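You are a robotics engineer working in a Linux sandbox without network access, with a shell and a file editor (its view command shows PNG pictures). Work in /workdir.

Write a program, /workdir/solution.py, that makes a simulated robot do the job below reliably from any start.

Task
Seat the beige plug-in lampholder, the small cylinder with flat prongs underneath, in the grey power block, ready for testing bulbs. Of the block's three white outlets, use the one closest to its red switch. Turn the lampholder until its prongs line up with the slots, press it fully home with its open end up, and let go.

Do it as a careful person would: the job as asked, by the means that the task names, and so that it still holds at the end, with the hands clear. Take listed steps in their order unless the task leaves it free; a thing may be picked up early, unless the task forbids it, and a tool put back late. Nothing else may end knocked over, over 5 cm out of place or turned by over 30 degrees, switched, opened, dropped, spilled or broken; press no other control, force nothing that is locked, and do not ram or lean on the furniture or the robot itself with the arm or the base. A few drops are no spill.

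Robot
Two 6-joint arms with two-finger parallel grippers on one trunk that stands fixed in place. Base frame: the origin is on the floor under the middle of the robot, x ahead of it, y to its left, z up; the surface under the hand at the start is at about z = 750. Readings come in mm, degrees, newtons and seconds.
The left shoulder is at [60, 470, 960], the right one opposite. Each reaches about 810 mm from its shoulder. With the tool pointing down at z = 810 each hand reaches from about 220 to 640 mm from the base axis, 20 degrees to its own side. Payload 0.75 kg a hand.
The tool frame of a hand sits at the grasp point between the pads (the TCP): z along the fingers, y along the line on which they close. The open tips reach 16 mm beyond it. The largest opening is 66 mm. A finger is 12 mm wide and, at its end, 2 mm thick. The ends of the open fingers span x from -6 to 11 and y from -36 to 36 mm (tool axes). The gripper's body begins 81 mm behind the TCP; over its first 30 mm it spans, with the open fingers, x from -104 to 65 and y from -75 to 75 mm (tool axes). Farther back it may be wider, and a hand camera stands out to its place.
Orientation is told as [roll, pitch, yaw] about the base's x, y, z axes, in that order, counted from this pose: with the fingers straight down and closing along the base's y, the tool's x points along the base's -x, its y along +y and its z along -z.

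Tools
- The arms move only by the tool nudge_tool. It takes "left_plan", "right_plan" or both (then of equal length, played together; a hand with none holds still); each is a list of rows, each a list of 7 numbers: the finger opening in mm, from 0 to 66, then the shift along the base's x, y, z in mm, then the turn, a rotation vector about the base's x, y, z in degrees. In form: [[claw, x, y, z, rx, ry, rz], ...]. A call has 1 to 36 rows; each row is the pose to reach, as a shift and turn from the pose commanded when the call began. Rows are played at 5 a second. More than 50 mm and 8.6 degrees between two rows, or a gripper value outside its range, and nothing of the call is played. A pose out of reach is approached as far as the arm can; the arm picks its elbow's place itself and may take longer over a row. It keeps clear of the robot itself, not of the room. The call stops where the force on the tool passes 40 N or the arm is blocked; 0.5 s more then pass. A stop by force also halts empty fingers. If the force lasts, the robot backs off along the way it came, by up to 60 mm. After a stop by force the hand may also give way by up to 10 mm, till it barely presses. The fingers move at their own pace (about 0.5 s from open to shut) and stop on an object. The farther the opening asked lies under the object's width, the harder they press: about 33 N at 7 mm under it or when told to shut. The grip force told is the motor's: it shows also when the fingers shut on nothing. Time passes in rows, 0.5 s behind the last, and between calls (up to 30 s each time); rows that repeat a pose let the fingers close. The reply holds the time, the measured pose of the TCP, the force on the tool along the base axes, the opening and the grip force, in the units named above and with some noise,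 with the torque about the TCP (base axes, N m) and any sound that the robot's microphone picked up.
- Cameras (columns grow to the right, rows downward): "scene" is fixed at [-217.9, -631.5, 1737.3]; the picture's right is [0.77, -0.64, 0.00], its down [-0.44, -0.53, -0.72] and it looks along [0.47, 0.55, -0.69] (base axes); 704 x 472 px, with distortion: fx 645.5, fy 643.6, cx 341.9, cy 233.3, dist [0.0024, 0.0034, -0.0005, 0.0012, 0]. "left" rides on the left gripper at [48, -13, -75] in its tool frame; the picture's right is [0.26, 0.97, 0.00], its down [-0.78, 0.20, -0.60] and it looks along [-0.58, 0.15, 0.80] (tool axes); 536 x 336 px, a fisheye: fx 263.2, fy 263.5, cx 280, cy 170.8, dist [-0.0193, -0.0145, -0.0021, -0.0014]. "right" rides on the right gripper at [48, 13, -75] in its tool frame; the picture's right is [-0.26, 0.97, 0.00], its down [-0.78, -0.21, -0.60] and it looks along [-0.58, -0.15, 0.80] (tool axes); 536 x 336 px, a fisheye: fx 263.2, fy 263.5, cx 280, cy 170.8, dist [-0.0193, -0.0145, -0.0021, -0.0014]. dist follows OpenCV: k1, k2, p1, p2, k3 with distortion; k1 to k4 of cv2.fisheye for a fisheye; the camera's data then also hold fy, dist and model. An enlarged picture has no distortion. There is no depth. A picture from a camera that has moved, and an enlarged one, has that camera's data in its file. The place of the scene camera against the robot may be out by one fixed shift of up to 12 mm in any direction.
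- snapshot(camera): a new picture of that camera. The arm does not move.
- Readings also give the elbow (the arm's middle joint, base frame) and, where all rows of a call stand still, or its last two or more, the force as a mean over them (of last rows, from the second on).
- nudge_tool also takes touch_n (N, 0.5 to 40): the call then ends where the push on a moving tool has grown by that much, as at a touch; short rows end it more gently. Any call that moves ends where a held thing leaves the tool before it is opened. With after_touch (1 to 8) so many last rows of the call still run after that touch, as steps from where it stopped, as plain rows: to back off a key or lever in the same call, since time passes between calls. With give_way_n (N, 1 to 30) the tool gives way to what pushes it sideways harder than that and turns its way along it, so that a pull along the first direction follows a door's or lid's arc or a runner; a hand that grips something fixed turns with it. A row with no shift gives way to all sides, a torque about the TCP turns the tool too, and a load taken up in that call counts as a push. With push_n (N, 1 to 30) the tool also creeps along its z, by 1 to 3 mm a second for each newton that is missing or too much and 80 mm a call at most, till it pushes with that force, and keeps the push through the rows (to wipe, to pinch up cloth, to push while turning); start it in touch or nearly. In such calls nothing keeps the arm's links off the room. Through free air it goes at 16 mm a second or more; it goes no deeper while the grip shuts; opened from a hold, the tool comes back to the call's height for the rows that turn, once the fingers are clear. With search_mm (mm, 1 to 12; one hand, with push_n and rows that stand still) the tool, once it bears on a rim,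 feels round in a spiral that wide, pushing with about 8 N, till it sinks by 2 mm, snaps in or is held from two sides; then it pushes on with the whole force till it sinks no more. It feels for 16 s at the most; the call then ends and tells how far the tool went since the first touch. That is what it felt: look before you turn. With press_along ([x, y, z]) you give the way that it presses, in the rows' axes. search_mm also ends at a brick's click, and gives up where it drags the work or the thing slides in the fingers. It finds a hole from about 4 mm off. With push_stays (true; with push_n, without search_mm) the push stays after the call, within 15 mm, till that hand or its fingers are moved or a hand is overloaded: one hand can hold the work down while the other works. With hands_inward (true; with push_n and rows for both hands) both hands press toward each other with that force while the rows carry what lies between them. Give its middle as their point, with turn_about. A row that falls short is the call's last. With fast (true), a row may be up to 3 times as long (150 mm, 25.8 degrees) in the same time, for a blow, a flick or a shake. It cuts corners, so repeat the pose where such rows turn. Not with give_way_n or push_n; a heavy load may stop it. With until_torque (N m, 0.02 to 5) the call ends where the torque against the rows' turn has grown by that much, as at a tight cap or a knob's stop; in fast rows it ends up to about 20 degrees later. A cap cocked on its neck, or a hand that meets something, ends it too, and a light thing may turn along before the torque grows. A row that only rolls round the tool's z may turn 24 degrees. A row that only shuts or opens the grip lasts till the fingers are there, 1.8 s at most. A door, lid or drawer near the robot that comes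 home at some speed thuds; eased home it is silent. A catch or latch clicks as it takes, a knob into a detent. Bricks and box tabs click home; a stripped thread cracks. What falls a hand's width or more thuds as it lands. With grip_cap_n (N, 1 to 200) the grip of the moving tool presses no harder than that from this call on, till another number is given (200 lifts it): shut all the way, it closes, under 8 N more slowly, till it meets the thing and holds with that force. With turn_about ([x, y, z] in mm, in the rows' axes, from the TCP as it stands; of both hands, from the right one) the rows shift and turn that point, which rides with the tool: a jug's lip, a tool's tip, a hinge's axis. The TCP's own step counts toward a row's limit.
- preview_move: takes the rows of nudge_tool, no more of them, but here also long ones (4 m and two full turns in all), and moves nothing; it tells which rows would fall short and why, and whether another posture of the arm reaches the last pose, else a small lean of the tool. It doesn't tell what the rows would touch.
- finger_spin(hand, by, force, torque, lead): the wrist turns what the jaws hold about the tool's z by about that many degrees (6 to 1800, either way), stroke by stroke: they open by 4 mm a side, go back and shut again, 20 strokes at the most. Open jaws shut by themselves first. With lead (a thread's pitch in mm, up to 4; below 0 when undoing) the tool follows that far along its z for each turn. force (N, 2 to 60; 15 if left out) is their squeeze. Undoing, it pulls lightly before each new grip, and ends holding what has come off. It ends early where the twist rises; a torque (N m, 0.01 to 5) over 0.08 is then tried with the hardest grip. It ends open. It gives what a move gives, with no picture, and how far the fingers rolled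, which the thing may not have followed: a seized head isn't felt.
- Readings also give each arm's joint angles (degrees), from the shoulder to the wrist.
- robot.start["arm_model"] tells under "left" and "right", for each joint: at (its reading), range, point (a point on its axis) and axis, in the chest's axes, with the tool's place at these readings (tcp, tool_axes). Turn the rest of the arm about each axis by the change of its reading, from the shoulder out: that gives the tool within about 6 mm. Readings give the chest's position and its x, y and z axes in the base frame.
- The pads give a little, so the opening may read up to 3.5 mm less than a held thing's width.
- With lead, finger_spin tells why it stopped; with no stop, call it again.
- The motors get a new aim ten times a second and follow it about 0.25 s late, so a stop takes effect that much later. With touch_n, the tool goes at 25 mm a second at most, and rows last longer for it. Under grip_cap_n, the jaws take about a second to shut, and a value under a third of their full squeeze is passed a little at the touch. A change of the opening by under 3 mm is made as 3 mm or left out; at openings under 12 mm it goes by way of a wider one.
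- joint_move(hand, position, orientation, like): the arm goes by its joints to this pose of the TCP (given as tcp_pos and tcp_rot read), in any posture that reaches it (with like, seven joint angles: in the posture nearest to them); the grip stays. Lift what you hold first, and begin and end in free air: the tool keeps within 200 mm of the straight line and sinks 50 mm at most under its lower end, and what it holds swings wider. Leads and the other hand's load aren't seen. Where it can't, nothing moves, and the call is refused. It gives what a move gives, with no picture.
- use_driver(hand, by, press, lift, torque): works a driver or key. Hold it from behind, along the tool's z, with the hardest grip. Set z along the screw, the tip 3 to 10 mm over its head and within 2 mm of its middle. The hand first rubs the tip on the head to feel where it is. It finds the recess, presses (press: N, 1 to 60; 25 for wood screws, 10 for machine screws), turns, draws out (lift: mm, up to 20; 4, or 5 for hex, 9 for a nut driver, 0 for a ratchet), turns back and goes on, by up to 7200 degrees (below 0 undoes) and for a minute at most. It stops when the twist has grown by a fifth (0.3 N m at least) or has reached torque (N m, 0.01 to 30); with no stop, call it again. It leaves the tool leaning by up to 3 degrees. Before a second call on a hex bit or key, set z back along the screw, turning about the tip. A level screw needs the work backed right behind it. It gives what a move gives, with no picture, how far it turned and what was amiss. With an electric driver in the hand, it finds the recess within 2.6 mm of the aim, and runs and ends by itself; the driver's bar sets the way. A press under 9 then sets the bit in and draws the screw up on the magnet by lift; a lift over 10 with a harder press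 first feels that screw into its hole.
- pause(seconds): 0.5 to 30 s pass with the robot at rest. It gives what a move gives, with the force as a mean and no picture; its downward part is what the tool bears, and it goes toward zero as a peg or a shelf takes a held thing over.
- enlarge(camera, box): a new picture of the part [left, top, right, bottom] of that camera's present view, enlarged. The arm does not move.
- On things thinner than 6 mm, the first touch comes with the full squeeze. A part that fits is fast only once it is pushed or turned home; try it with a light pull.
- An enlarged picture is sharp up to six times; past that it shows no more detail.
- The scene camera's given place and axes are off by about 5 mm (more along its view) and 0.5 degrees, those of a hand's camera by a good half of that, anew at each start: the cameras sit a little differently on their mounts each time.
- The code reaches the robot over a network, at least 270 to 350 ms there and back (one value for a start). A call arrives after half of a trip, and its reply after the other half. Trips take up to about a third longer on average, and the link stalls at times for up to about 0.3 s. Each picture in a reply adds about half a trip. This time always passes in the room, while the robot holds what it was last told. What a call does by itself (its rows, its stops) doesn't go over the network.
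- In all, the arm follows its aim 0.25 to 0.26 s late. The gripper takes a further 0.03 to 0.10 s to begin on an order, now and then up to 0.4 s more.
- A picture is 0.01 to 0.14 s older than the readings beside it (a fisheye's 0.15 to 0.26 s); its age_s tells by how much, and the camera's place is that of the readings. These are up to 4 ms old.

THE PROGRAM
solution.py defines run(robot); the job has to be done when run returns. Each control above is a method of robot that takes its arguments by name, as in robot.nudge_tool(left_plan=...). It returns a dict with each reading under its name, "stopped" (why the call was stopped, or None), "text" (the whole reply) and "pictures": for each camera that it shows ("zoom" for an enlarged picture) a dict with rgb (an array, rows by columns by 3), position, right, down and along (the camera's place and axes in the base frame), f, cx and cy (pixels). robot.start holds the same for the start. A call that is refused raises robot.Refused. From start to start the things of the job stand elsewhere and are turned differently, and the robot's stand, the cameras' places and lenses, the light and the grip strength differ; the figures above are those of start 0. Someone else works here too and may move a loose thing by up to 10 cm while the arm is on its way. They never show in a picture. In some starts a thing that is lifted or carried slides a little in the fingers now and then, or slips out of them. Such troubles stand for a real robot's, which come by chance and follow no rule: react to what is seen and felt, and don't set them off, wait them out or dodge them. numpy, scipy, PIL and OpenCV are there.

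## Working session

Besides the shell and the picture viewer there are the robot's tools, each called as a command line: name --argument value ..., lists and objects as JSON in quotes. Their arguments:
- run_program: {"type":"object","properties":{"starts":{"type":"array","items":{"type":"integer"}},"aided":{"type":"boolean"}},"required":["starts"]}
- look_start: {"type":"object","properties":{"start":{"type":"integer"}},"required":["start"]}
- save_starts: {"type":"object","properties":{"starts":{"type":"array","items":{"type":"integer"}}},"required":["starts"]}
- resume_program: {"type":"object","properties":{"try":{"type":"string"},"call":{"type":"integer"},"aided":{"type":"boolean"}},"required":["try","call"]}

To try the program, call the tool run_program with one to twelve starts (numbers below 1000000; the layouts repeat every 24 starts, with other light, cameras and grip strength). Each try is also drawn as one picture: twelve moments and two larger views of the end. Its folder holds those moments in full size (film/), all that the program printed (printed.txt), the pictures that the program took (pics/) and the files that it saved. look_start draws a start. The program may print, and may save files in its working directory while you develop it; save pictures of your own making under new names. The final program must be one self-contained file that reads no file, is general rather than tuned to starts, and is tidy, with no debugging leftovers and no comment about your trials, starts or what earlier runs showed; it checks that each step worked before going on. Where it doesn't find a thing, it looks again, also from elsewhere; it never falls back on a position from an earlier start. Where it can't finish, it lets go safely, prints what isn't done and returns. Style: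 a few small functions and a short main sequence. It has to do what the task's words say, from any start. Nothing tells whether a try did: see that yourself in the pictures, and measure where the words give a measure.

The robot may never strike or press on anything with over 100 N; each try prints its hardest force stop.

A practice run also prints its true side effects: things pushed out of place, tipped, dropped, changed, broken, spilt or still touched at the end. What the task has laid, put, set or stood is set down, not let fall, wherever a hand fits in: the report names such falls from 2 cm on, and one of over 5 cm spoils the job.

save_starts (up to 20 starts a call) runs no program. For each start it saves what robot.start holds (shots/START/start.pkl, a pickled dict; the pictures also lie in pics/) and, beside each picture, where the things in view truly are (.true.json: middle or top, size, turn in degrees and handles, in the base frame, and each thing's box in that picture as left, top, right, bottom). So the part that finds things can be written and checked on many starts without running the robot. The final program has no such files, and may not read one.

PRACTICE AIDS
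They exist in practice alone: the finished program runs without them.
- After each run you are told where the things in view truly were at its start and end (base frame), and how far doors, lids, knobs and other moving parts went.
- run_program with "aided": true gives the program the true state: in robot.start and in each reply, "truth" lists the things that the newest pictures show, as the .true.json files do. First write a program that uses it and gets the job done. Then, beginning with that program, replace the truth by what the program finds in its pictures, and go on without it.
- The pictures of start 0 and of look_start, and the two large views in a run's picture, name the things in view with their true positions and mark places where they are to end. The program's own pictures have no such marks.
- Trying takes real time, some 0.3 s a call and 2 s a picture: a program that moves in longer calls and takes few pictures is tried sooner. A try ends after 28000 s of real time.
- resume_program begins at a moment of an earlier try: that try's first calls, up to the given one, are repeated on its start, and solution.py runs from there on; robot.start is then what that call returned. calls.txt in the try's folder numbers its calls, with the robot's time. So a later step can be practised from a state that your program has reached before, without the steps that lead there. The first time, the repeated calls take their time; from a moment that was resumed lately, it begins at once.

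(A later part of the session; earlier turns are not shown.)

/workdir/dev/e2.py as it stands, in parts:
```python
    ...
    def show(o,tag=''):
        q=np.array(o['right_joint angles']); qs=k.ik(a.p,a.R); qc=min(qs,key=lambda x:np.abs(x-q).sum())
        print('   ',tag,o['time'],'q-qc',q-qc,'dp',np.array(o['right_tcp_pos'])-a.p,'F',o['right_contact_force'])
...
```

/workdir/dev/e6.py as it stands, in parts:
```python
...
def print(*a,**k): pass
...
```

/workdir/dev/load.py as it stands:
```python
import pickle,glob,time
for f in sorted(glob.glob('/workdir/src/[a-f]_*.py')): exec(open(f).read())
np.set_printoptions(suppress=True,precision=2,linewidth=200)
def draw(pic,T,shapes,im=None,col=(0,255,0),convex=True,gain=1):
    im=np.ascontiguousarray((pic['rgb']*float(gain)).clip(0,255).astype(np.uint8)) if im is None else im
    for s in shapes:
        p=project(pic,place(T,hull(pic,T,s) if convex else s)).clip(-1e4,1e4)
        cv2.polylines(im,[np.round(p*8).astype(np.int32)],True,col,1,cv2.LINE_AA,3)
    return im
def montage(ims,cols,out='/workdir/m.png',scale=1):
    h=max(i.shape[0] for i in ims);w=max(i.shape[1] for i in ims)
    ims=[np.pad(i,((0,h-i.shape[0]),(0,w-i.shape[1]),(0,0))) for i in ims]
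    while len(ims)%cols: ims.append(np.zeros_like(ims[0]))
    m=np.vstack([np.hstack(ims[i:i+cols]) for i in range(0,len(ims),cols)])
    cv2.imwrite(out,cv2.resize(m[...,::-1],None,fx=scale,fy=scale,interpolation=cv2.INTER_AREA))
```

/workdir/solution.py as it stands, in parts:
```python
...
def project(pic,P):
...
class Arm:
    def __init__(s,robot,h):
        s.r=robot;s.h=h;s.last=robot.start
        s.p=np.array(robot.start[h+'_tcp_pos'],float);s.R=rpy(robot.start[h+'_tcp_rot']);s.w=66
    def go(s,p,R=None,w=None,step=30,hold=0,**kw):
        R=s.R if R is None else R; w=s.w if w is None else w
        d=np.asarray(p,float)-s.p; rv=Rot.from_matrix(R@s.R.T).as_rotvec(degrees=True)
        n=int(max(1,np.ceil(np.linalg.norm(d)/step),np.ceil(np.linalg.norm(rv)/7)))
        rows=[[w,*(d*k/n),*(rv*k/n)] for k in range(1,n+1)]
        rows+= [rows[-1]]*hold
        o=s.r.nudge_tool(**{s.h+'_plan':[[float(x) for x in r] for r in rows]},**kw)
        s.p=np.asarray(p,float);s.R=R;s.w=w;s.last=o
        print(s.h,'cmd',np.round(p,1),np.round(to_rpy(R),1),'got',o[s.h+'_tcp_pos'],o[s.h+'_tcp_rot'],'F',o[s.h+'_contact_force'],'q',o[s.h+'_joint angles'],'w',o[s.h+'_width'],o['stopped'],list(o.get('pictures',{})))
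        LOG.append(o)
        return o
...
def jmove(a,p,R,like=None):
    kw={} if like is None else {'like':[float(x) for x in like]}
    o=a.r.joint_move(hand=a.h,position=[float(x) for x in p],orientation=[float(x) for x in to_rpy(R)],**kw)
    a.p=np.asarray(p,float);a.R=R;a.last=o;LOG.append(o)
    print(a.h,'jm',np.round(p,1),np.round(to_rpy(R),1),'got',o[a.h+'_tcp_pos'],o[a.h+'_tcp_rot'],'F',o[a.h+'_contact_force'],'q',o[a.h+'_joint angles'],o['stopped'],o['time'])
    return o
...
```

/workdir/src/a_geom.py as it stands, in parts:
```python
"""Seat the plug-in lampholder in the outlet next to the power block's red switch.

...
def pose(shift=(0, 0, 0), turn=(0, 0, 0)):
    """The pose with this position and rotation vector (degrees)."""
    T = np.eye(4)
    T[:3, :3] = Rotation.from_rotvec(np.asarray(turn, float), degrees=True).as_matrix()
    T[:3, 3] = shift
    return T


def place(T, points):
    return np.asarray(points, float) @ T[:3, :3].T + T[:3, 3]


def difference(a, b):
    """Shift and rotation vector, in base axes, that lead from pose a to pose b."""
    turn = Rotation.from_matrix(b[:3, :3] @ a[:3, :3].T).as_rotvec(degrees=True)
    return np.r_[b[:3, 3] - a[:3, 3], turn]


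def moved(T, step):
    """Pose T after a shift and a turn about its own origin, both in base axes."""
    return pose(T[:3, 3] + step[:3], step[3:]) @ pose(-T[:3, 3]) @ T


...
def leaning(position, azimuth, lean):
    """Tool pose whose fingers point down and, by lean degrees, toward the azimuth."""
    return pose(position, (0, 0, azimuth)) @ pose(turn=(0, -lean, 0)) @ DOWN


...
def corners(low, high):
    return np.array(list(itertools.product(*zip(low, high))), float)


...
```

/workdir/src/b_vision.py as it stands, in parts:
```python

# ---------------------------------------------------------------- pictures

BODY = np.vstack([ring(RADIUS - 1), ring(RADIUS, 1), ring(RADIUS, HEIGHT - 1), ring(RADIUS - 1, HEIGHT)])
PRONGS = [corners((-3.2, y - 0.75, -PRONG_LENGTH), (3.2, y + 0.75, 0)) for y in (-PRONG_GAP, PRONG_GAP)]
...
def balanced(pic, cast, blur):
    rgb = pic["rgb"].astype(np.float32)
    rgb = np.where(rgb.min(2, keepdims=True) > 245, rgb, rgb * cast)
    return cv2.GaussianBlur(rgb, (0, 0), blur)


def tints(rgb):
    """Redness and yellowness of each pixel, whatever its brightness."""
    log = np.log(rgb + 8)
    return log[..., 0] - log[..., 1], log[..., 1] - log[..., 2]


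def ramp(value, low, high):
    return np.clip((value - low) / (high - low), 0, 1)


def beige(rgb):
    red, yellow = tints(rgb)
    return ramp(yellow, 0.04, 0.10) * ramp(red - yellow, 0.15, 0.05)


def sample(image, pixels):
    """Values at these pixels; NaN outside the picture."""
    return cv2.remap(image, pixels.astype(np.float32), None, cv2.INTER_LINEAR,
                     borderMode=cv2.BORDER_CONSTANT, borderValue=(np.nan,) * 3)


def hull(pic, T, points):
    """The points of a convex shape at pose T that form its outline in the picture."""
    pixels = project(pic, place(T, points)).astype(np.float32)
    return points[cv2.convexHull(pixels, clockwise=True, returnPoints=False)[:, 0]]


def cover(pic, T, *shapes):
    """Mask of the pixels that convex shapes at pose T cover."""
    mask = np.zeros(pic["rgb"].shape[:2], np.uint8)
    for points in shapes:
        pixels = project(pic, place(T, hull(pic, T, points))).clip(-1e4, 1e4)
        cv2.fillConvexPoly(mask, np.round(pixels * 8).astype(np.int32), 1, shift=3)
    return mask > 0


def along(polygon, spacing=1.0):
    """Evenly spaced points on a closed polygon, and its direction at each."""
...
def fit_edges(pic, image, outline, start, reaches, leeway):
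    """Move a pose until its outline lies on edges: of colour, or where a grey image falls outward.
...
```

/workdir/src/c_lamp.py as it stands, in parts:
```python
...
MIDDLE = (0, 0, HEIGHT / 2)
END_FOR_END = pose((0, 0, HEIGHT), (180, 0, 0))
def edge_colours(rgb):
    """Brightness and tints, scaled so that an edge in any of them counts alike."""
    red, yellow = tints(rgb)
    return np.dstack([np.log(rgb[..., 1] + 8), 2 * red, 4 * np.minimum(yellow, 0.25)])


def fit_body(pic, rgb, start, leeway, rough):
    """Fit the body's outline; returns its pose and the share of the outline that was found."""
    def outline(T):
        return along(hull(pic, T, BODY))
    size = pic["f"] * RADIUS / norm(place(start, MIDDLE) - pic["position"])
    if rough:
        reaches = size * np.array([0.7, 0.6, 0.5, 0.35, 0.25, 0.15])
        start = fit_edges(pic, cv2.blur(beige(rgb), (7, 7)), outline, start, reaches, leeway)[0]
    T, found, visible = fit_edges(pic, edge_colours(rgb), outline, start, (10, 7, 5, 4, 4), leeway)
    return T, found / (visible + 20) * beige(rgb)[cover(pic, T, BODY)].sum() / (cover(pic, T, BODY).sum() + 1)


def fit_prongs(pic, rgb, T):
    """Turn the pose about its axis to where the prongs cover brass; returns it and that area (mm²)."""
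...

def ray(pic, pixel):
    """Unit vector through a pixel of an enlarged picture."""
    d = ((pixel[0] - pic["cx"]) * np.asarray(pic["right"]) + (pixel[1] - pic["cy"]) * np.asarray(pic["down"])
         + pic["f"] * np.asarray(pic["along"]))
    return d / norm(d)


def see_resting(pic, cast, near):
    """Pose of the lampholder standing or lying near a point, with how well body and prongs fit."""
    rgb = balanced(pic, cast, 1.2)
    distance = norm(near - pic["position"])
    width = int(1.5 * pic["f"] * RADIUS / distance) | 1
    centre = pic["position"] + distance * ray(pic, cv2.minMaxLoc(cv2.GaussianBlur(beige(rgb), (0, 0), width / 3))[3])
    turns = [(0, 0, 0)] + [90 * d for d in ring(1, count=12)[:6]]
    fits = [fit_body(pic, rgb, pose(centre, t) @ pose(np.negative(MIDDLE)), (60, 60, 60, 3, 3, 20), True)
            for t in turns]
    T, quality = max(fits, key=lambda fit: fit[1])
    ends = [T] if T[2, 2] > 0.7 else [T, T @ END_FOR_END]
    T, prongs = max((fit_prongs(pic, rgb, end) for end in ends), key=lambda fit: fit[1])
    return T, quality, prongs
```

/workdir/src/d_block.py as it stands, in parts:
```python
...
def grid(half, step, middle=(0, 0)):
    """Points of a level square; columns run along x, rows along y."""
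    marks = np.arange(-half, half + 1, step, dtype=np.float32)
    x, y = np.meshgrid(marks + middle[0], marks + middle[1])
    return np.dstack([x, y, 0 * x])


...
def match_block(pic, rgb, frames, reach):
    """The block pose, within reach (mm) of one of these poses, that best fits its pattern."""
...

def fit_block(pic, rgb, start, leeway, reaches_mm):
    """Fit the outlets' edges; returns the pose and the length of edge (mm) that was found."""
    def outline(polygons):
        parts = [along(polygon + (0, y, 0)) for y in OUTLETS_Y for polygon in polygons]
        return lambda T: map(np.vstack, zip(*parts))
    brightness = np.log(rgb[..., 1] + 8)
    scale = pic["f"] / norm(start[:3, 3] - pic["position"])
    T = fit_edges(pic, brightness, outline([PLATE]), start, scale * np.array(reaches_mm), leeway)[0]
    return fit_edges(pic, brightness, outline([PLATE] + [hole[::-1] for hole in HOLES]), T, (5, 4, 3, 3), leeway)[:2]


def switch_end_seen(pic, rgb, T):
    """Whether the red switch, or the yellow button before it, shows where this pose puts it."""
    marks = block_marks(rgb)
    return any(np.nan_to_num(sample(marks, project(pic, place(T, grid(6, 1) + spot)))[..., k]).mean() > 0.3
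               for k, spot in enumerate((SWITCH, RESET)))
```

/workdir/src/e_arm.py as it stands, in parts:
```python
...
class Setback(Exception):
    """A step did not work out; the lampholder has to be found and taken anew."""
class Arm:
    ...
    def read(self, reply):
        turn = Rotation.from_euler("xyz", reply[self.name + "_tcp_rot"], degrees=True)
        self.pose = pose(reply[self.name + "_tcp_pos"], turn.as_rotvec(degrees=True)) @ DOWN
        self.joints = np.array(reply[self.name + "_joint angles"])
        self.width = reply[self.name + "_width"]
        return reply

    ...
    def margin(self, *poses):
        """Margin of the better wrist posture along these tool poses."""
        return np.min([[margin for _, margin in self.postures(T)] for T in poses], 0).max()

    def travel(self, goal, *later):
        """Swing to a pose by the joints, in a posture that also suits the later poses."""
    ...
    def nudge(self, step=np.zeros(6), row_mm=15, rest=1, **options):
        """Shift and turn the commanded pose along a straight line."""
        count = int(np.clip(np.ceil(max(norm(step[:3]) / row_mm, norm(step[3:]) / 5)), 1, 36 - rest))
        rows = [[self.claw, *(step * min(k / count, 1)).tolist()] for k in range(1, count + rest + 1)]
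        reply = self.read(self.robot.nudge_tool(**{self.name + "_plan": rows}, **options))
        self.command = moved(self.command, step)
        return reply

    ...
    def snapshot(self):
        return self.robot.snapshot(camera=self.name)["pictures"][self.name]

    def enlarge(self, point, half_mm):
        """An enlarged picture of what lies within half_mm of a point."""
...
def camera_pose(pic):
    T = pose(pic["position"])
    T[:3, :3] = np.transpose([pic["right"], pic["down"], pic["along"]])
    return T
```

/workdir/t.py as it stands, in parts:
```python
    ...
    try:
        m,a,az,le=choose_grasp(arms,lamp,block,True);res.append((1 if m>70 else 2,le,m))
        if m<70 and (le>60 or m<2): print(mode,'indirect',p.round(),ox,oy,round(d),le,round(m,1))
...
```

```bash
cd /workdir && cat > src/f_plan.py <<'EOF'


# ---------------------------------------------------------------- choosing the grasp

GRIP_HEIGHT, GRIP_SHORT = 28.0, 4.0     # the TCP lies this far up the body and short of its axis
APPROACH = ((85, 55), (50, 22), (22, 8), (0, 0))    # mm back from the grasp and up along the body
FINGERTIPS = corners((-6, -30, 16), (11, 30, 16))
GRIPPER = np.vstack([corners((-25, -50, -55), (36, 50, -50)), corners((-30, -70, -111), (30, 70, -75)),
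                     corners((65, -22, -92), (65, 22, -72)), corners((-104, -24, -120), (-104, 24, -81)),
                     corners((-40, -40, -200), (40, 40, -200))])
STAND = np.array([(-500, -1000, 0), (185, 1000, TABLE_Z + 85)])
BLOCK = np.array([[(-31, -200, -40), (31, 135, 0)], [(-18, -190, 0), (18, -30, 12)]])


def raised(T, height):
    return pose((0, 0, height)) @ T


def box_distance(points, box):
    outside = np.maximum(box[0] - points, points - box[1])
    return (norm(np.maximum(outside, 0), axis=1) + np.minimum(outside.max(1), 0)).min()


def clearance(tool, block):
    """Room (mm) that the gripper has to spare toward table, block and the robot's stand."""
    body, tips = place(tool, GRIPPER), place(tool, FINGERTIPS)
    return min(body[:, 2].min() - TABLE_Z - 12, tips[:, 2].min() - TABLE_Z + 8,
               box_distance(np.vstack([body, tips]), STAND) - 8,
               *(box_distance(place(inv(block), body), box) for box in BLOCK),
               *(box_distance(place(inv(block), tips), box) + 8 for box in BLOCK))


def ease(arm, poses, block):
    """How comfortably an arm passes these tool poses; under 0 it can't."""
    room = min(clearance(T, block) for T in poses)
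    return min(room, arm.margin(*poses)) if room > 0 else room


def way_in(seat, held):
    """Tool poses from the first look at the block down to the seated lampholder."""
    tool = seat @ inv(held)
    ahead = tool[:3, 2] * (1, 1, 0) / norm(tool[:2, 2])
    shifts = (-50 * ahead + (-45, 0, 51), -20 * ahead + (0, 0, 31), (0, 0, 22), (0, 0, 0))
    return [pose(shift) @ tool for shift in shifts]


def seating(arm, held, block):
    """The ease of plugging in what is held so, and which way round (a turn about the axis)."""
    return max(((ease(arm, way_in(block @ turn, held), block), turn)
                for turn in (pose(), pose(turn=(0, 0, 180)))), key=lambda option: option[0])


def choose_grasp(arms, lamp, block, prongs_seen):
    """An arm and its way to the grasp (in the lampholder's frame), if possible one fit for plugging in."""
    options = []
    for end, azimuth, lean in itertools.product((pose(), END_FOR_END), range(0, 360, 5), (53, 47, 60, 70)):
        way = [end @ pose(turn=(0, 0, azimuth)) @ leaning((-GRIP_SHORT - back, 0, GRIP_HEIGHT + up), 0, lean)
               for back, up in APPROACH]
        if (lamp @ way[-1])[2, 2] > -0.3 or clearance(lamp @ way[-1], block) < 0:
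            continue
        for arm in arms:
            take = ease(arm, [lamp @ T for T in way], block)
            if take > 0:
                seat = seating(arm, inv(way[-1]), block)[0] if prongs_seen else take
                merit = min(take, seat, 20) + 0.05 * (take + seat) + 100 if seat > 2 else min(take, 20)
                options.append((merit - 0.4 * abs(lean - 53), arm, way))
    if not options:
        raise Setback("no arm can reach the lampholder")
    return max(options, key=lambda option: option[0])[1:]
EOF
cat > src/g_task.py <<'EOF'


# ---------------------------------------------------------------- looking around

SAFE_Z = TABLE_Z + 165
WORK_AREA = grid(300, 2, (420, 0)) + (0, 0, TABLE_Z + 25)
# Which arm looks from where: TCP x and y, azimuth and lean of the fingers.
LOOKOUTS = ((1, 330, -80, 15, -15), (0, 330, 110, -15, -15), (1, 280, -170, 30, -25), (0, 280, 190, -30, -25),
            (1, 400, -180, 40, -5), (0, 400, 180, -40, -5))


def back_off(arm):
    """Draw the hand back along its fingers and up into free air."""
    if arm.pose[2, 3] < SAFE_Z - 15:
        arm.nudge(np.r_[-30 * arm.pose[:3, 2] + (0, 0, 25), 0, 0, 0])
        arm.nudge(np.r_[0, 0, max(SAFE_Z - arm.pose[2, 3], 0), 0, 0, 0], row_mm=25)


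def park(arm):
    home = leaning((350, 330 * arm.side, 1030), -20 * arm.side, 0)
    if norm(difference(arm.command, home)) > 1:
        back_off(arm)
        arm.travel(home)


def swing(arms, arm, goal, *later):
    """Bring one hand through free air to a pose, with the other one out of its way."""
    back_off(arm)
    park(arms[arm is arms[0]])
    arm.travel(raised(goal, max(SAFE_Z - goal[2, 3], 0)), goal, *later)


def lookouts(arms):
    """Yield an arm and its picture from one high viewpoint after another."""
    for index, x, y, azimuth, lean in LOOKOUTS:
        swing(arms, arms[index], leaning((x, y, 1010), azimuth, lean))
        yield arms[index], arms[index].snapshot()


def level(T, height):
    """A pose as it must truly be if it rests on something level: axis upright or flat."""
    axis = T[:3, 2] * ((0, 0, 1) if T[2, 2] > 0.7 else (1, 1, 0))
    turn = Rotation.align_vectors([axis], [T[:3, 2]])[0].as_rotvec(degrees=True)
    return moved(T, np.r_[0, 0, height - T[2, 3], turn])


def resting(lamp):
    return level(lamp, TABLE_Z + (PRONG_LENGTH if lamp[2, 2] > 0.7 else RADIUS))


def find_block(arms):
    frames = [pose((480, 0, FACE_Z), (0, 0, turn)) for turn in range(0, 360, 6)]
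    for arm, pic in lookouts(arms):
        rgb = balanced(pic, arm.cast, 0.7)
        block, edges = fit_block(pic, rgb, match_block(pic, rgb, frames, 200), (30, 30, 30, 4, 4, 6), (8, 6, 4))
        if edges > 300 and switch_end_seen(pic, rgb, block):
            return level(block, FACE_Z)
    raise Setback("the power block is nowhere to be seen")


def beige_spots(pic, cast):
    """Places over the table that show a lampholder's worth of beige, the likeliest first."""
    score = cv2.blur(np.nan_to_num(sample(pale_beige(balanced(pic, cast, 1)), project(pic, WORK_AREA))), (15, 15))
    for _ in range(2):
        _, best, _, (column, row) = cv2.minMaxLoc(score)
        if best > 0.4:
            yield WORK_AREA[row, column]
        cv2.circle(score, (column, row), 30, 0, -1)


def find_lampholder(arms):
    for arm, pic in lookouts(arms):
        for spot in beige_spots(pic, arm.cast):
            lamp, quality, prongs = see_resting(arm.enlarge(spot, 55), arm.cast, spot)
            if quality > 0.5:
                return resting(lamp), lamp[2, 2] < 0.7 and prongs > 10
    raise Setback("the lampholder is nowhere to be seen")


# ---------------------------------------------------------------- taking the lampholder

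def reach(arm, goal, tolerance=3.0, tries=4):
    """Move to a pose, making up for the arm's sag and friction by its readings."""
    for _ in range(tries):
        step = difference(arm.pose, goal)
        if norm(step[:3]) < tolerance and norm(step[3:]) < tolerance:
            break
        stopped = arm.nudge(step)["stopped"]
        if stopped:
            raise Setback(stopped)


def look_again(arm, lamp, half_mm):
    """The lampholder as it shows now near its last pose."""
    middle = place(lamp, MIDDLE)
    seen, quality, prongs = see_resting(arm.enlarge(middle, half_mm), arm.cast, middle)
    if quality < 0.4:
        raise Setback("the lampholder is no longer where it was")
    return seen


def spin_between(a, b):
    """Turn (degrees, within +-90) about the axis of pose a that brings its prongs to those of pose b."""
    x, y, _ = a[:3, :3].T @ b[:3, 0]
    return (np.degrees(np.arctan2(y, x)) + 90) % 180 - 90


def close_in(arm, lamp, way):
    """Follow a way toward the lampholder, looking at each stop.

    Returns the last sight of it, and that pose without any turn about its axis."""
    for tool in way:
        reach(arm, lamp @ tool)
        far = norm(tool[:2, 3]) > 70
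        seen = look_again(arm, look_again(arm, lamp, 110) if far else lamp, 50)
        if seen[:3, 2] @ lamp[:3, 2] < 0.85 or not far and norm(seen[:3, 3] - lamp[:3, 3]) > 20:
            return seen, None
        turn = Rotation.align_vectors([seen[:3, 2]], [lamp[:3, 2]])[0].as_rotvec(degrees=True)
        lamp = moved(lamp, np.r_[seen[:3, 3] - lamp[:3, 3], turn])
    return seen, lamp


def see_held(arm, held):
    """A close picture of the held lampholder, and its pose in the hand as that shows it."""
    start = arm.pose @ held
    pic = arm.enlarge(start[:3, 3], 45)
    rgb = balanced(pic, arm.cast, 1.2)
    lamp, quality = max((fit_body(pic, rgb, start, (8, 8, 8, 10, 10, 10), rough) for rough in (False, True)),
                        key=lambda fit: fit[1])
    if quality < 0.3 or arm.width < 25:
        raise Setback("the lampholder is not in the hand")
    lamp = lamp @ pose(turn=(0, 0, spin_between(lamp, fit_prongs(pic, rgb, lamp)[0])))
    return pic, arm.mount @ inv(camera_pose(pic)) @ lamp


def take(arms, block):
    """Find and lift the lampholder; returns the arm and the lampholder's pose in its hand."""
    lamp, prongs_seen = find_lampholder(arms)
    for _ in range(4):
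        arm, way = choose_grasp(arms, lamp, block, prongs_seen)
        swing(arms, arm, *(lamp @ tool for tool in way))
        seen, lamp = close_in(arm, lamp, way[:2])
        if lamp is not None and prongs_seen and abs(spin_between(lamp, seen)) < 15:
            seen, lamp = close_in(arm, lamp, way[2:])
            if lamp is not None:
                reach(arm, lamp @ way[-1], 2)
                held = inv(arm.pose) @ seen
                arm.claw = SHUT
                arm.nudge(rest=4)
                arm.nudge(np.r_[0, 0, 70.0, 0, 0, 0])
                return arm, see_held(arm, held)[1]
        lamp, prongs_seen = resting(seen), True
    raise Setback("the lampholder keeps eluding the hand")
EOF
python3 - <<'EOF'
s=open('/workdir/src/b_vision.py').read()
s=s.replace('''def sample(image''','''def pale_beige(rgb):
    """Beige without the strong yellows of brass and plastic."""
    return beige(rgb) * ramp(tints(rgb)[1], 0.6, 0.4)


def sample(image''')
open('/workdir/src/b_vision.py','w').write(s)
s=open('/workdir/src/c_lamp.py').read()
s=s.replace('''    width = int(1.5 * pic["f"] * RADIUS / distance) | 1
    centre = pic["position"] + distance * ray(pic, cv2.minMaxLoc(cv2.GaussianBlur(beige(rgb), (0, 0), width / 3))[3])
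''','''    blob = cv2.GaussianBlur(pale_beige(rgb), (0, 0), 0.5 * pic["f"] * RADIUS / distance, borderType=cv2.BORDER_CONSTANT)
    centre = pic["position"] + distance * ray(pic, cv2.minMaxLoc(blob)[3])
''')
open('/workdir/src/c_lamp.py','w').write(s)
EOF
cat > dev/dbg.py <<'EOF'


# ---- development only
import pickle, traceback
np.set_printoptions(suppress=True, precision=1, linewidth=200)
LOG=[];TRUTH={};VERB=open('verbose.txt','w')
def say(*a): print(*a,file=VERB,flush=True)
class Proxy:
    def __init__(s,r): s._r=r;s.start=r.start;s.Refused=r.Refused
    def __getattr__(s,n):
        f=getattr(s._r,n)
        def g(**k):
            o=f(**k)
            for t in o.get('truth') or []: TRUTH[t['name']]=t
            if 'time' in o:
                h=k.get('hand') or ('left' if 'left_plan' in k else 'right')
                last=k.get(h+'_plan',[None])[-1]
                say('   ',n[:5],h[0],o['time'],'step',None if last is None else np.round(last,1),{a:b for a,b in k.items() if 'plan' not in a and a not in('hand','like','orientation','position')} or '','->',o[h+'_tcp_pos'],o[h+'_tcp_rot'],'F',o[h+'_contact_force'],'w',o[h+'_width'],o['stopped'] or '')
                if 'push_n' in k or o['stopped']: say('      TEXT',o['text'][:600].replace('\n',' | '))
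                LOG.append(('move',h,n,k,{a:b for a,b in o.items() if a not in('pictures',)}))
            return o
        return g
def lamp_truth():
    t=TRUTH.get('plug-in lampholder');return t and (t['centre'],t['yaw'],t['tilt'])
def short(x):
    if isinstance(x,np.ndarray) and x.shape==(4,4): return f"[{x[:3,3]} z{np.round(x[:3,2]*100)} yaw{np.degrees(np.arctan2(x[1,1],x[0,1])):.0f}]"
    if isinstance(x,(tuple,list)): return ' '.join(short(y) for y in x)
    if isinstance(x,Arm): return x.name
    if isinstance(x,dict): return 'pic'
    if isinstance(x,(float,np.floating)): return f'{x:.2f}'
    return str(x)
def trace(name,keep=False):
    f=globals()[name]
    def g(*a,**k):
        try: r=f(*a,**k)
        except Setback as e: say(name,'SETBACK',e);raise
        say(name,short(r if name!='choose_grasp' else (r[0],a[1]@r[1][-1])),*(('truth',lamp_truth()) if keep else ()))
        if keep: LOG.append((name,[x for x in a if isinstance(x,(dict,tuple)) or isinstance(x,np.ndarray) and x.size<20],r,lamp_truth()))
        return r
    globals()[name]=g
for n in ['see_resting','see_held','fit_block']: trace(n,True)
for n in ['find_block','find_lampholder','choose_grasp','take']: trace(n)
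_run=run
def run(robot):
    try: _run(Proxy(robot))
    except Exception: print(traceback.format_exc()[-700:]);say(traceback.format_exc())
    finally: pickle.dump(LOG,open('log.pkl','wb'))
EOF
cat > dev/x1.py <<'EOF'

def run(robot):
    arms=[Arm(robot,h) for h in ('left','right')]
    block=find_block(arms)
    arm,held=take(arms,block)
    e,turn=seating(arm,held,block);say('seating',e)
    way=way_in(block@turn,held)
    swing(arms,arm,*way)
    reach(arm,way[0])
    pic,held=see_held(arm,held)
    pic=arm.snapshot();rgb=balanced(pic,arm.cast,.7)
    rgb[cv2.dilate(cover(pic,arm.pose@held,BODY,*PRONGS).astype(np.uint8),None,iterations=3)>0]=np.nan
    eye=np.array(pic['position'])
    frames=[pose(eye,r)@pose(-eye)@block for r in itertools.product((-6,-3,0,3,6),(-6,-3,0,3,6),(-6,0,6))]
    block,n=fit_block(pic,rgb,match_block(pic,rgb,frames,60),(30,30,30,4,4,6),(8,6,4,3,2))
    say('marks',switch_end_seen(pic,rgb,block))
    for i in (1,2,2,2):
        reach(arm,way_in(block@turn,held)[i],3 if i==1 else 1)
        pic,held=see_held(arm,held);rgb=balanced(pic,arm.cast,1)
        lamp=camera_pose(pic)@inv(arm.mount)@held
        rgb[cv2.dilate(cover(pic,lamp,BODY,*PRONGS).astype(np.uint8),None,iterations=4)>0]=np.nan
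        block,n=fit_block(pic,rgb,block,(5,5,5,2,2,2),(4,3,2,1))
        rel=inv(block@turn)@lamp
        say('REL tips',place(rel,(0,0,-16)),'rot',difference(pose(),rel)[3:])
EOF
cat > mk.sh <<'EOF'
#!/bin/bash
cd /workdir; cat src/*.py $1 dev/dbg.py > solution.py; python3 -c "import ast;ast.parse(open('solution.py').read())"
EOF
chmod +x mk.sh; ./mk.sh dev/x1.py
```

```text
(no output)
```

run_program --starts '[7]' --aided true

```text
start 7: the program ran to its end; ended at 74 s after 57 calls; force stops 0; side effects: socket adapter is still touched; socket adapter does not stay where it was left; picture: runs/014_start7/film.png
truly, at the start (base frame, mm): plug-in lampholder middle [335.0, -16.0, 778.0], turned 94.0 degrees; right bench outlet middle [540.0, -45.0, 781.0], turned -90.0 degrees; reset button middle [530.0, -84.0, 792.0], slid to -0.0 (shut 0.0, open 3.0); power block switch middle [540.0, -142.0, 794.0], turned to -12.0 degrees (shut -12.0, open 12.0); dimmer knob middle [540.0, -213.0, 797.0], turned to 135.0 degrees (shut -135.0, open 135.0); test button middle [550.0, -84.0, 792.0], slid to -0.0 (shut 0.0, open 3.0); pliers middle [483.0, -249.0, 758.0], turned 88.0 degrees; insulating tape middle [550.0, -322.0, 759.0], turned -90.0 degrees; cross screwdriver middle [645.0, -225.0, 765.0], turned -84.0 degrees; battery cap middle [625.0, 73.0, 759.0], turned 99.0 degrees; outlet tester middle [628.0, 159.0, 763.0], turned -107.0 degrees; voltage pen middle [635.0, 0.0, 759.0], turned 99.0 degrees
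truly, at the end (base frame, mm): plug-in lampholder middle [539.0, -45.0, 826.0], turned 96.0 degrees; right bench outlet middle [540.0, -45.0, 781.0], turned -90.0 degrees; reset button middle [530.0, -84.0, 792.0], slid to -0.0 (shut 0.0, open 3.0); test button middle [550.0, -84.0, 792.0], slid to -0.0 (shut 0.0, open 3.0); power block switch middle [540.0, -142.0, 794.0], turned to -12.0 degrees (shut -12.0, open 12.0); voltage pen button middle [638.0, -14.0, 770.0], slid to -0.0 (shut 0.0, open 2.0); voltage pen middle [635.0, 0.0, 759.0], turned 99.0 degrees; battery cap middle [625.0, 73.0, 759.0], turned 99.0 degrees; dimmer knob middle [540.0, -213.0, 797.0], turned to 135.0 degrees (shut -135.0, open 135.0); cross screwdriver middle [645.0, -225.0, 765.0], turned -84.0 degrees; chrome cover plate middle [750.0, -80.0, 760.0], turned -90.0 degrees; pliers middle [483.0, -249.0, 758.0], turned 88.0 degrees; outlet tester middle [628.0, 159.0, 763.0], turned -107.0 degrees; insulating tape middle [550.0, -322.0, 759.0], turned -90.0 degrees; extension cord middle [492.0, 538.0, 754.0]; parts dish middle [890.0, 45.0, 771.0], turned -90.0 degrees
truly, parts that move: reset button slides from 0 (shut) to 3 (open) mm: -0 at the start, -0 to -0 on the way, -0 at the end; power block switch turns from -12 (shut) to 12 (open) degrees: -12 at the start, -12 to -12 on the way, -12 at the end; dimmer knob turns from -135 (shut) to 135 (open) degrees: 135 at the start, 135 to 135 on the way, 135 at the end; test button slides from 0 (shut) to 3 (open) mm: -0 at the start, -0 to -0 on the way, -0 at the end; fourth lampholder turns from -2 (shut) to 2 (open) degrees: 0 at the start, 0 to 0 on the way, 0 at the end; third lampholder turns from -2 (shut) to 2 (open) degrees: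 0 at the start, 0 to 0 on the way, 0 at the end; voltage pen button slides from 0 (shut) to 2 (open) mm: -0 at the start, -0 to -0 on the way, -0 at the end
```

```bash
cd /workdir && cut -c1-175 runs/014_start7/verbose.txt | sed -e 's/  */ /g' | tail -62
```

```text
 nudge r 13.4 step [ 66. 1. -0.2 -50.2 1.4 -1.4 0.1] -> [326.9, -103.6, 865.2] [-2.7, -53.8, 91.1] F [1.4, 3.7, 6.4] w 66.0 
 nudge r 14.9 step [ 66. -1.6 0.1 -16.2 -0.8 1.6 -0.1] -> [323.2, -105.1, 846.4] [0.6, -53.2, 88.5] F [-2.5, -0.7, 5.9] w 66.0 
 nudge r 16.1 step [66. 2.1 1.6 2.6 -0.2 -0.4 -0.1] -> [323.9, -105.6, 845.4] [1.1, -52.9, 87.7] F [-7.3, -6.5, 2.4] w 66.0 
 nudge r 17.3 step [66. 1.4 2.1 3.6 0.1 -0.7 0.3] -> [325.4, -104.2, 846.8] [0.4, -52.9, 88.6] F [-7.2, -6.6, 1.6] w 66.0 
see_resting [[344.7 -19.3 768.9] z[ 0. -1. 100.] yaw90] 0.71 64.49 truth ([335.0, -16.0, 778.0], 94.0, 0)
see_resting [[345.1 -18.6 769. ] z[ 1. 1. 100.] yaw89] 0.86 65.05 truth ([335.0, -16.0, 778.0], 94.0, 0)
 nudge r 20.6 step [ 66. 19. 31.9 -27.4 -0.3 0.3 -0.1] -> [343.5, -72.0, 822.9] [-0.1, -52.7, 89.3] F [-8.7, -8.9, 6.2] w 66.0 
 nudge r 21.8 step [66. 0.9 -0.3 -3.5 -0.1 0.6 -0.4] -> [345.1, -70.9, 819.1] [0.9, -52.4, 88.0] F [-9.9, -8.0, 6.1] w 66.0 
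see_resting [[344.4 -17.3 768.7] z[ 1. 0. 100.] yaw89] 0.85 65.84 truth ([335.0, -16.0, 778.0], 94.0, 0)
choose_grasp right [[344. -21.3 794. ] z[ 8. 73. -68.] yaw174]
 nudge r 24.9 step [ 66. -0.4 -23.8 43.3 0. 0. 0. ] -> [345.2, -93.6, 848.4] [2.5, -51.5, 86.8] F [9.6, 10.4, -11.2] w 66.0 
 nudge r 26.6 step [66. 0. 0. 66.6 0. 0. 0. ] -> [344.6, -96.0, 911.3] [3.1, -50.9, 85.9] F [-0.2, -0.5, -9.9] w 66.0 
 joint r 27.8 step None -> [334.3, -106.9, 899.3] [1.8, -45.7, 82.9] F [12.8, 8.5, -6.3] w 66.0 
 nudge r 29.6 step [ 66. 0.6 1.1 -50.3 1.1 -1.4 -0.3] -> [336.3, -105.1, 864.7] [-1.8, -48.0, 85.1] F [3.3, 0.2, 5.2] w 66.0 
 nudge r 31.0 step [ 66. -1.4 -0.7 -15.7 -0.9 1.3 0.1] -> [333.3, -106.8, 847.0] [0.1, -46.9, 83.7] F [-4.7, -1.7, 4.3] w 66.0 
see_resting [[344.7 -19.2 769.7] z[ 0. -1. 100.] yaw-92] 0.78 29.51 truth ([335.0, -16.0, 778.0], 94.0, 0)
see_resting [[344.7 -18.5 769.5] z[ 1. 1. 100.] yaw90] 0.86 47.83 truth ([335.0, -16.0, 778.0], 94.0, 0)
 nudge r 34.2 step [ 66. 6.2 35. -27.1 -0.3 0.5 0.1] -> [337.2, -74.2, 817.8] [1.1, -46.2, 83.1] F [-7.6, -9.6, 5.4] w 66.0 
 nudge r 35.4 step [66. 2.3 2.4 2.1 0.3 -0.2 -0. ] -> [339.5, -72.0, 819.2] [1.2, -46.6, 82.6] F [-7.7, -9.6, 5.3] w 66.0 
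see_resting [[344.1 -17.3 768.8] z[ 1. 0. 100.] yaw-92] 0.87 55.64 truth ([335.0, -16.0, 778.0], 94.0, 0)
 nudge r 37.9 step [ 66. 2. 28.8 -14.4 0.3 -0.5 0.4] -> [341.6, -43.7, 804.8] [0.9, -47.0, 83.3] F [-6.0, -8.9, 6.6] w 66.0 
see_resting [[343.2 -17.3 768.2] z[ 1. 2. 100.] yaw-93] 0.84 47.77 truth ([335.0, -16.0, 778.0], 94.0, 0)
 nudge r 40.1 step [66. 1.4 23. -8.5 -1.3 -0.1 -0.1] -> [343.7, -20.6, 796.5] [-0.2, -45.8, 84.2] F [-7.5, -10.7, 6.6] w 66.0 
see_resting [[342.4 -16.9 768.5] z[ 1. -1. 100.] yaw89] 0.83 32.67 truth ([335.0, -16.0, 778.0], 94.0, 0)
 nudge r 42.1 step [66. -1.5 -0.7 -0.1 1.9 0.5 -0.2] -> [344.3, -16.6, 799.2] [-0.2, -47.8, 83.9] F [1.2, 2.8, 4.3] w 66.0 
 nudge r 43.4 step [66. -2.1 -4.7 -2.8 -0.1 0.7 0.1] -> [341.9, -22.1, 795.4] [1.0, -47.5, 83.0] F [0.9, 4.1, 3.4] w 66.0 
 nudge r 45.4 step [0. 0. 0. 0. 0. 0. 0.] -> [341.5, -23.0, 794.9] [1.3, -47.6, 82.7] F [1.3, 3.5, 4.1] w 33.9 
 nudge r 47.4 step [ 0. 0. 0. 70. 0. 0. 0.] -> [338.5, -26.9, 842.8] [3.2, -45.7, 81.4] F [4.5, 5.8, -9.8] w 33.9 
see_held pic [[16.5 1.2 21.7] z[-74. 3. -67.] yaw169] truth ([328.0, -22.0, 826.0], 94.0, 2)
take right [[16.5 1.2 21.7] z[-74. 3. -67.] yaw169]
seating 13.969200077724281
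 nudge r 49.8 step [ 0. -1.5 -21.4 45.9 0. 0. 0. ] -> [339.5, -44.9, 892.5] [2.9, -46.2, 81.7] F [10.0, 12.7, -8.5] w 33.9 
 nudge r 51.0 step [ 0. 0. 0. 22.5 0. 0. 0. ] -> [337.6, -47.3, 910.1] [3.6, -45.5, 81.1] F [-1.8, 0.7, -10.3] w 33.9 
 joint r 52.4 step None -> [477.3, -101.0, 907.6] [3.4, -47.1, 79.7] F [-15.6, -8.3, 0.6] w 33.9 
 nudge r 54.1 step [ 0. 4.3 0.9 -39.9 0.8 -0.7 0. ] -> [484.0, -99.0, 872.5] [2.1, -48.3, 81.2] F [2.0, 1.8, 5.5] w 33.9 
 nudge r 55.4 step [ 0. -2.4 -1.1 -4.8 -0.3 0.3 -0.5] -> [482.9, -101.2, 866.5] [2.0, -48.2, 80.5] F [3.9, 0.6, 3.9] w 33.9 
see_held pic [[16.7 1.3 22.5] z[-70. 3. -71.] yaw169] truth ([473.0, -96.0, 848.0], 95.0, 3)
fit_block [[547.7 -48.3 795. ] z[ -0. -1. 100.] yaw87] 259 truth ([473.0, -96.0, 848.0], 95.0, 3)
marks True
 nudge r 58.8 step [ 0. 62.8 28.6 -12.8 -2.9 0.6 -2.4] -> [544.3, -75.5, 848.5] [2.6, -44.9, 77.3] F [-19.1, -10.8, 3.3] w 33.9 
 nudge r 60.1 step [ 0. 1.4 2.9 5.2 0.2 -0.4 0.4] -> [546.0, -72.9, 853.6] [2.3, -44.9, 77.8] F [-20.2, -11.0, 2.9] w 33.9 
see_held pic [[16.6 1.2 22.5] z[-69. 3. -72.] yaw168] truth ([537.0, -68.0, 834.0], 93.0, 0)
fit_block [[546.7 -44.5 795.8] z[ 0. -2. 100.] yaw88] 142 truth ([537.0, -68.0, 834.0], 93.0, 0)
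REL tips [ -2.9 -23.1 15.2] rot [-0.2 -0.1 -0. ]
 nudge r 62.2 step [ 0. 2. 23.8 -8.2 0.3 0.3 0.1] -> [547.9, -49.2, 845.1] [2.7, -45.1, 77.9] F [-20.2, -12.0, 3.2] w 33.9 
see_held pic [[16.3 1.3 23.1] z[-68. 2. -73.] yaw165] truth ([539.0, -45.0, 825.0], 93.0, 0)
fit_block [[546. -44.1 795.4] z[ 1. -2. 100.] yaw88] 193 truth ([539.0, -45.0, 825.0], 93.0, 0)
REL tips [-1.2 1.2 6.4] rot [0.8 0.1 2. ]
 nudge r 64.0 step [ 0. -0.7 0.2 0.1 -0.7 0.1 -2. ] -> [547.7, -47.7, 841.4] [3.4, -44.6, 75.6] F [9.2, 4.1, 1.6] w 33.9 
 nudge r 65.4 step [ 0. -0.5 -1.3 3.8 -0.3 -0.5 -0.2] -> [546.7, -48.7, 837.9] [3.2, -44.2, 75.4] F [20.2, 11.5, -1.9] w 33.9 
 nudge r 66.6 step [ 0. 0.5 -0.3 7.3 0.1 -0.4 0.1] -> [546.3, -49.1, 838.0] [3.1, -43.7, 75.3] F [14.5, 9.1, -5.9] w 33.9 
 nudge r 67.8 step [ 0. 0.9 0.1 7.2 0.6 -0.5 0.3] -> [545.1, -49.0, 838.1] [3.0, -43.7, 75.9] F [19.0, 13.3, -8.6] w 33.9 
see_held pic [[16.9 1.1 22.8] z[-71. 3. -71.] yaw172] truth ([536.0, -45.0, 819.0], 91.0, 1)
fit_block [[546.3 -44.3 794.9] z[ 0. -3. 100.] yaw88] 116 truth ([536.0, -45.0, 819.0], 91.0, 1)
REL tips [-4.3 -1. -0.2] rot [-2.6 0.6 -4.3]
 nudge r 69.9 step [ 0. 2.6 -0.4 6.7 2.6 -0.6 4.3] -> [546.6, -49.8, 853.9] [2.7, -47.0, 80.3] F [-10.9, -6.1, -2.8] w 33.9 
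 nudge r 71.2 step [ 0. 1.1 0.4 -9.1 -0.6 0.2 0.1] -> [549.8, -47.7, 859.6] [1.7, -47.5, 81.2] F [-21.8, -11.4, 2.4] w 33.9 
 nudge r 72.6 step [ 0. -2.1 -1.7 -14.8 -1. 1. -0.1] -> [548.5, -49.9, 847.9] [2.1, -46.4, 81.2] F [-14.1, -8.2, 3.8] w 33.9 
 nudge r 73.8 step [ 0. -0.8 0.5 -3.1 0.1 0.5 -0.4] -> [548.4, -50.1, 845.8] [2.5, -46.3, 80.7] F [-6.8, -5.3, 4.9] w 33.9 
see_held pic [[16.3 1.2 23.1] z[-68. 2. -73.] yaw166] truth ([539.0, -45.0, 826.0], 96.0, 1)
fit_block [[545.9 -44.3 795.4] z[ 1. -3. 100.] yaw88] 158 truth ([539.0, -45.0, 826.0], 96.0, 1)
REL tips [-0.8 1.1 7.2] rot [ 2. -0.2 4.2]
```

```bash
cd /workdir && cat > dev/show.py <<'EOF'
import sys
exec(open('/workdir/dev/load.py').read())
SH=[p+(0,y,0) for y in OUTLETS_Y for p in [PLATE]+HOLES]
def items(run): return pickle.load(open(glob.glob(f'/workdir/runs/{run}*/log.pkl')[0],'rb'))
def overlays(run,kinds,mount=None):
    out=[];L=items(run);cur=None
    for e in L:
        if e[0]=='move':
            o=e[4];h=e[1];cur=pose(o[h+'_tcp_pos'],Rotation.from_euler('xyz',o[h+'_tcp_rot'],degrees=True).as_rotvec(degrees=True))@DOWN
        if e[0] not in kinds: continue
        if e[0]=='see_held': pic=e[2][0];im=draw(pic,cur@e[2][1],[BODY]+PRONGS)
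        if e[0]=='see_resting': pic=e[1][0];im=draw(pic,e[2][0],[BODY]+PRONGS)
        if e[0]=='fit_block': pic=e[1][0];im=draw(pic,e[2][0],SH,convex=False)
        out.append(np.ascontiguousarray(im[::-1,::-1]))
    return out
if __name__=='__main__':
    ims=overlays(sys.argv[1],sys.argv[2].split(','));print(len(ims))
    if len(sys.argv)>3: ims=[ims[int(i)] for i in sys.argv[3].split(',')]
    montage(ims,3 if len(ims)<=6 else 4,scale=1 if len(ims)<=6 else .7)
EOF
python3 dev/show.py 014 see_held
```

```text
6
```

View /workdir/m.png

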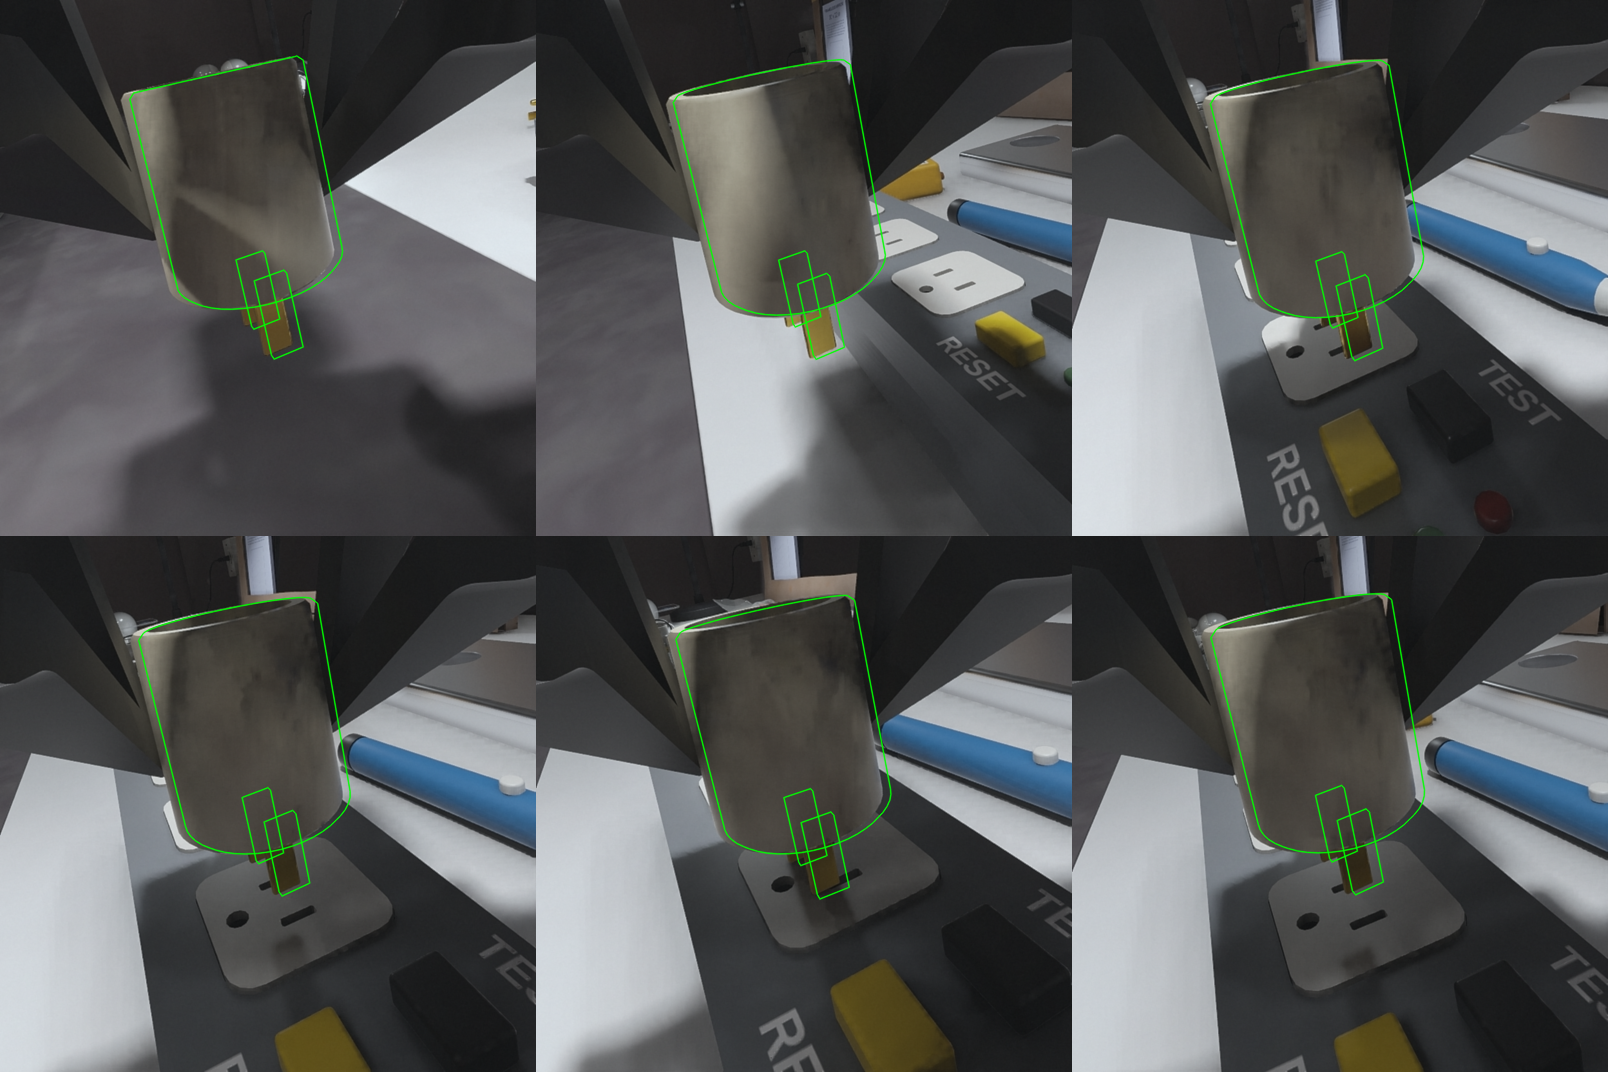

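```bash
cd /workdir && python3 - <<'EOF'
s=open('/workdir/src/c_lamp.py').read()
s=s.replace('''def ray(pic''','''def fit_whole(pic, rgb, start):
    """Refine a pose on the outlines of body and prongs together."""
    def outline(T):
        parts = [along(hull(pic, T, BODY))]
        for prong, other in (PRONGS, PRONGS[::-1]):
            points, directions = along(hull(pic, T, prong), 0.3)
            free = sample(cover(pic, T, BODY, other, grow=3).astype(np.float32), project(pic, place(T, points))[None])[0] == 0
            parts.append((points[free], directions[free]))
        return map(np.vstack, zip(*parts))
    return fit_edges(pic, edge_colours(rgb), outline, start, (5, 4, 3, 3), (3, 3, 3, 4, 4, 4))[0]


def ray(pic''')
open('/workdir/src/c_lamp.py','w').write(s)
s=open('/workdir/src/b_vision.py').read()
s=s.replace('def cover(pic, T, *shapes):','def cover(pic, T, *shapes, grow=0):').replace("    return mask > 0\n","    return cv2.dilate(mask, None, iterations=grow) > 0\n")
open('/workdir/src/b_vision.py','w').write(s)
EOF
cat > t.py <<'EOF'
exec(open('dev/show.py').read().split('if __name__')[0])
ims=[]
for e in items('014'):
    if e[0]=='move':
        o=e[4];h=e[1];cur=pose(o[h+'_tcp_pos'],Rotation.from_euler('xyz',o[h+'_tcp_rot'],degrees=True).as_rotvec(degrees=True))@DOWN
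    if e[0]!='see_held': continue
    pic=e[2][0];rgb=balanced(pic,np.array([.97,1,1],np.float32),1.2)
    start=cur@e[2][1]
    fits=[fit_body(pic,rgb,start,(8,8,8,10,10,10),r) for r in (False,True)]
    lamp=max(fits,key=lambda f:f[1])[0]
    lamp,a=fit_prongs(pic,rgb,lamp)
    l2=fit_whole(pic,rgb,lamp)
    C=inv(camera_pose(pic))
    f=lambda T:(place(C@T,(0,0,-16)),np.degrees((C@T)[[0,2],2]),round(np.degrees(np.arctan2(*(C@T)[[0,2],1]))%180,1))
    print([round(x[1],2) for x in fits],round(a),*f(lamp),'|',*f(l2),(inv(cur)@camera_pose(pic))[:3,3])
    ims.append(np.ascontiguousarray(draw(pic,l2,[BODY]+PRONGS,gain=1.6)[::-1,::-1]))
montage(ims,3)
EOF
python3 t.py
```

```text
[np.float64(0.66), np.float64(0.65)] 73 [ -5.46 -45.18  99.87] [12.37 -7.07] 16.3 | [ -5.44 -45.18 100.67] [12.37 -7.83] 17.7 [ 48.99  13.51 -74.91]
[np.float64(0.62), np.float64(0.62)] 51 [ -4.98 -45.78 101.69] [ 11.2  -10.83] 21.2 | [ -5.01 -45.78 101.95] [ 11.27 -11.11] 20.1 [ 49.4   13.37 -74.93]
[np.float64(0.57), np.float64(0.58)] 49 [ -5.27 -45.65 101.14] [ 11.52 -10.52] 17.8 | [ -5.15 -45.67 102.22] [ 11.36 -11.74] 19.2 [ 48.91  13.4  -74.8 ]
[np.float64(0.58), np.float64(0.59)] 52 [ -4.99 -45.82 102.1 ] [ 11.11 -11.39] 20.2 | [ -4.95 -45.84 102.26] [ 11.1  -11.54] 19.7 [ 48.96  13.44 -74.65]
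[np.float64(0.54), np.float64(0.54)] 56 [ -5.44 -46.07 101.02] [11.78 -9.4 ] 17.6 | [ -5.34 -46.12 102.29] [ 11.76 -10.61] 18.7 [ 48.83  13.3  -74.98]
[np.float64(0.62), np.float64(0.62)] 50 [ -5.09 -45.74 102.  ] [ 11.19 -11.4 ] 21.0 | [ -5.19 -45.74 102.35] [ 11.35 -11.67] 22.5 [ 48.89  13.65 -74.81]
```

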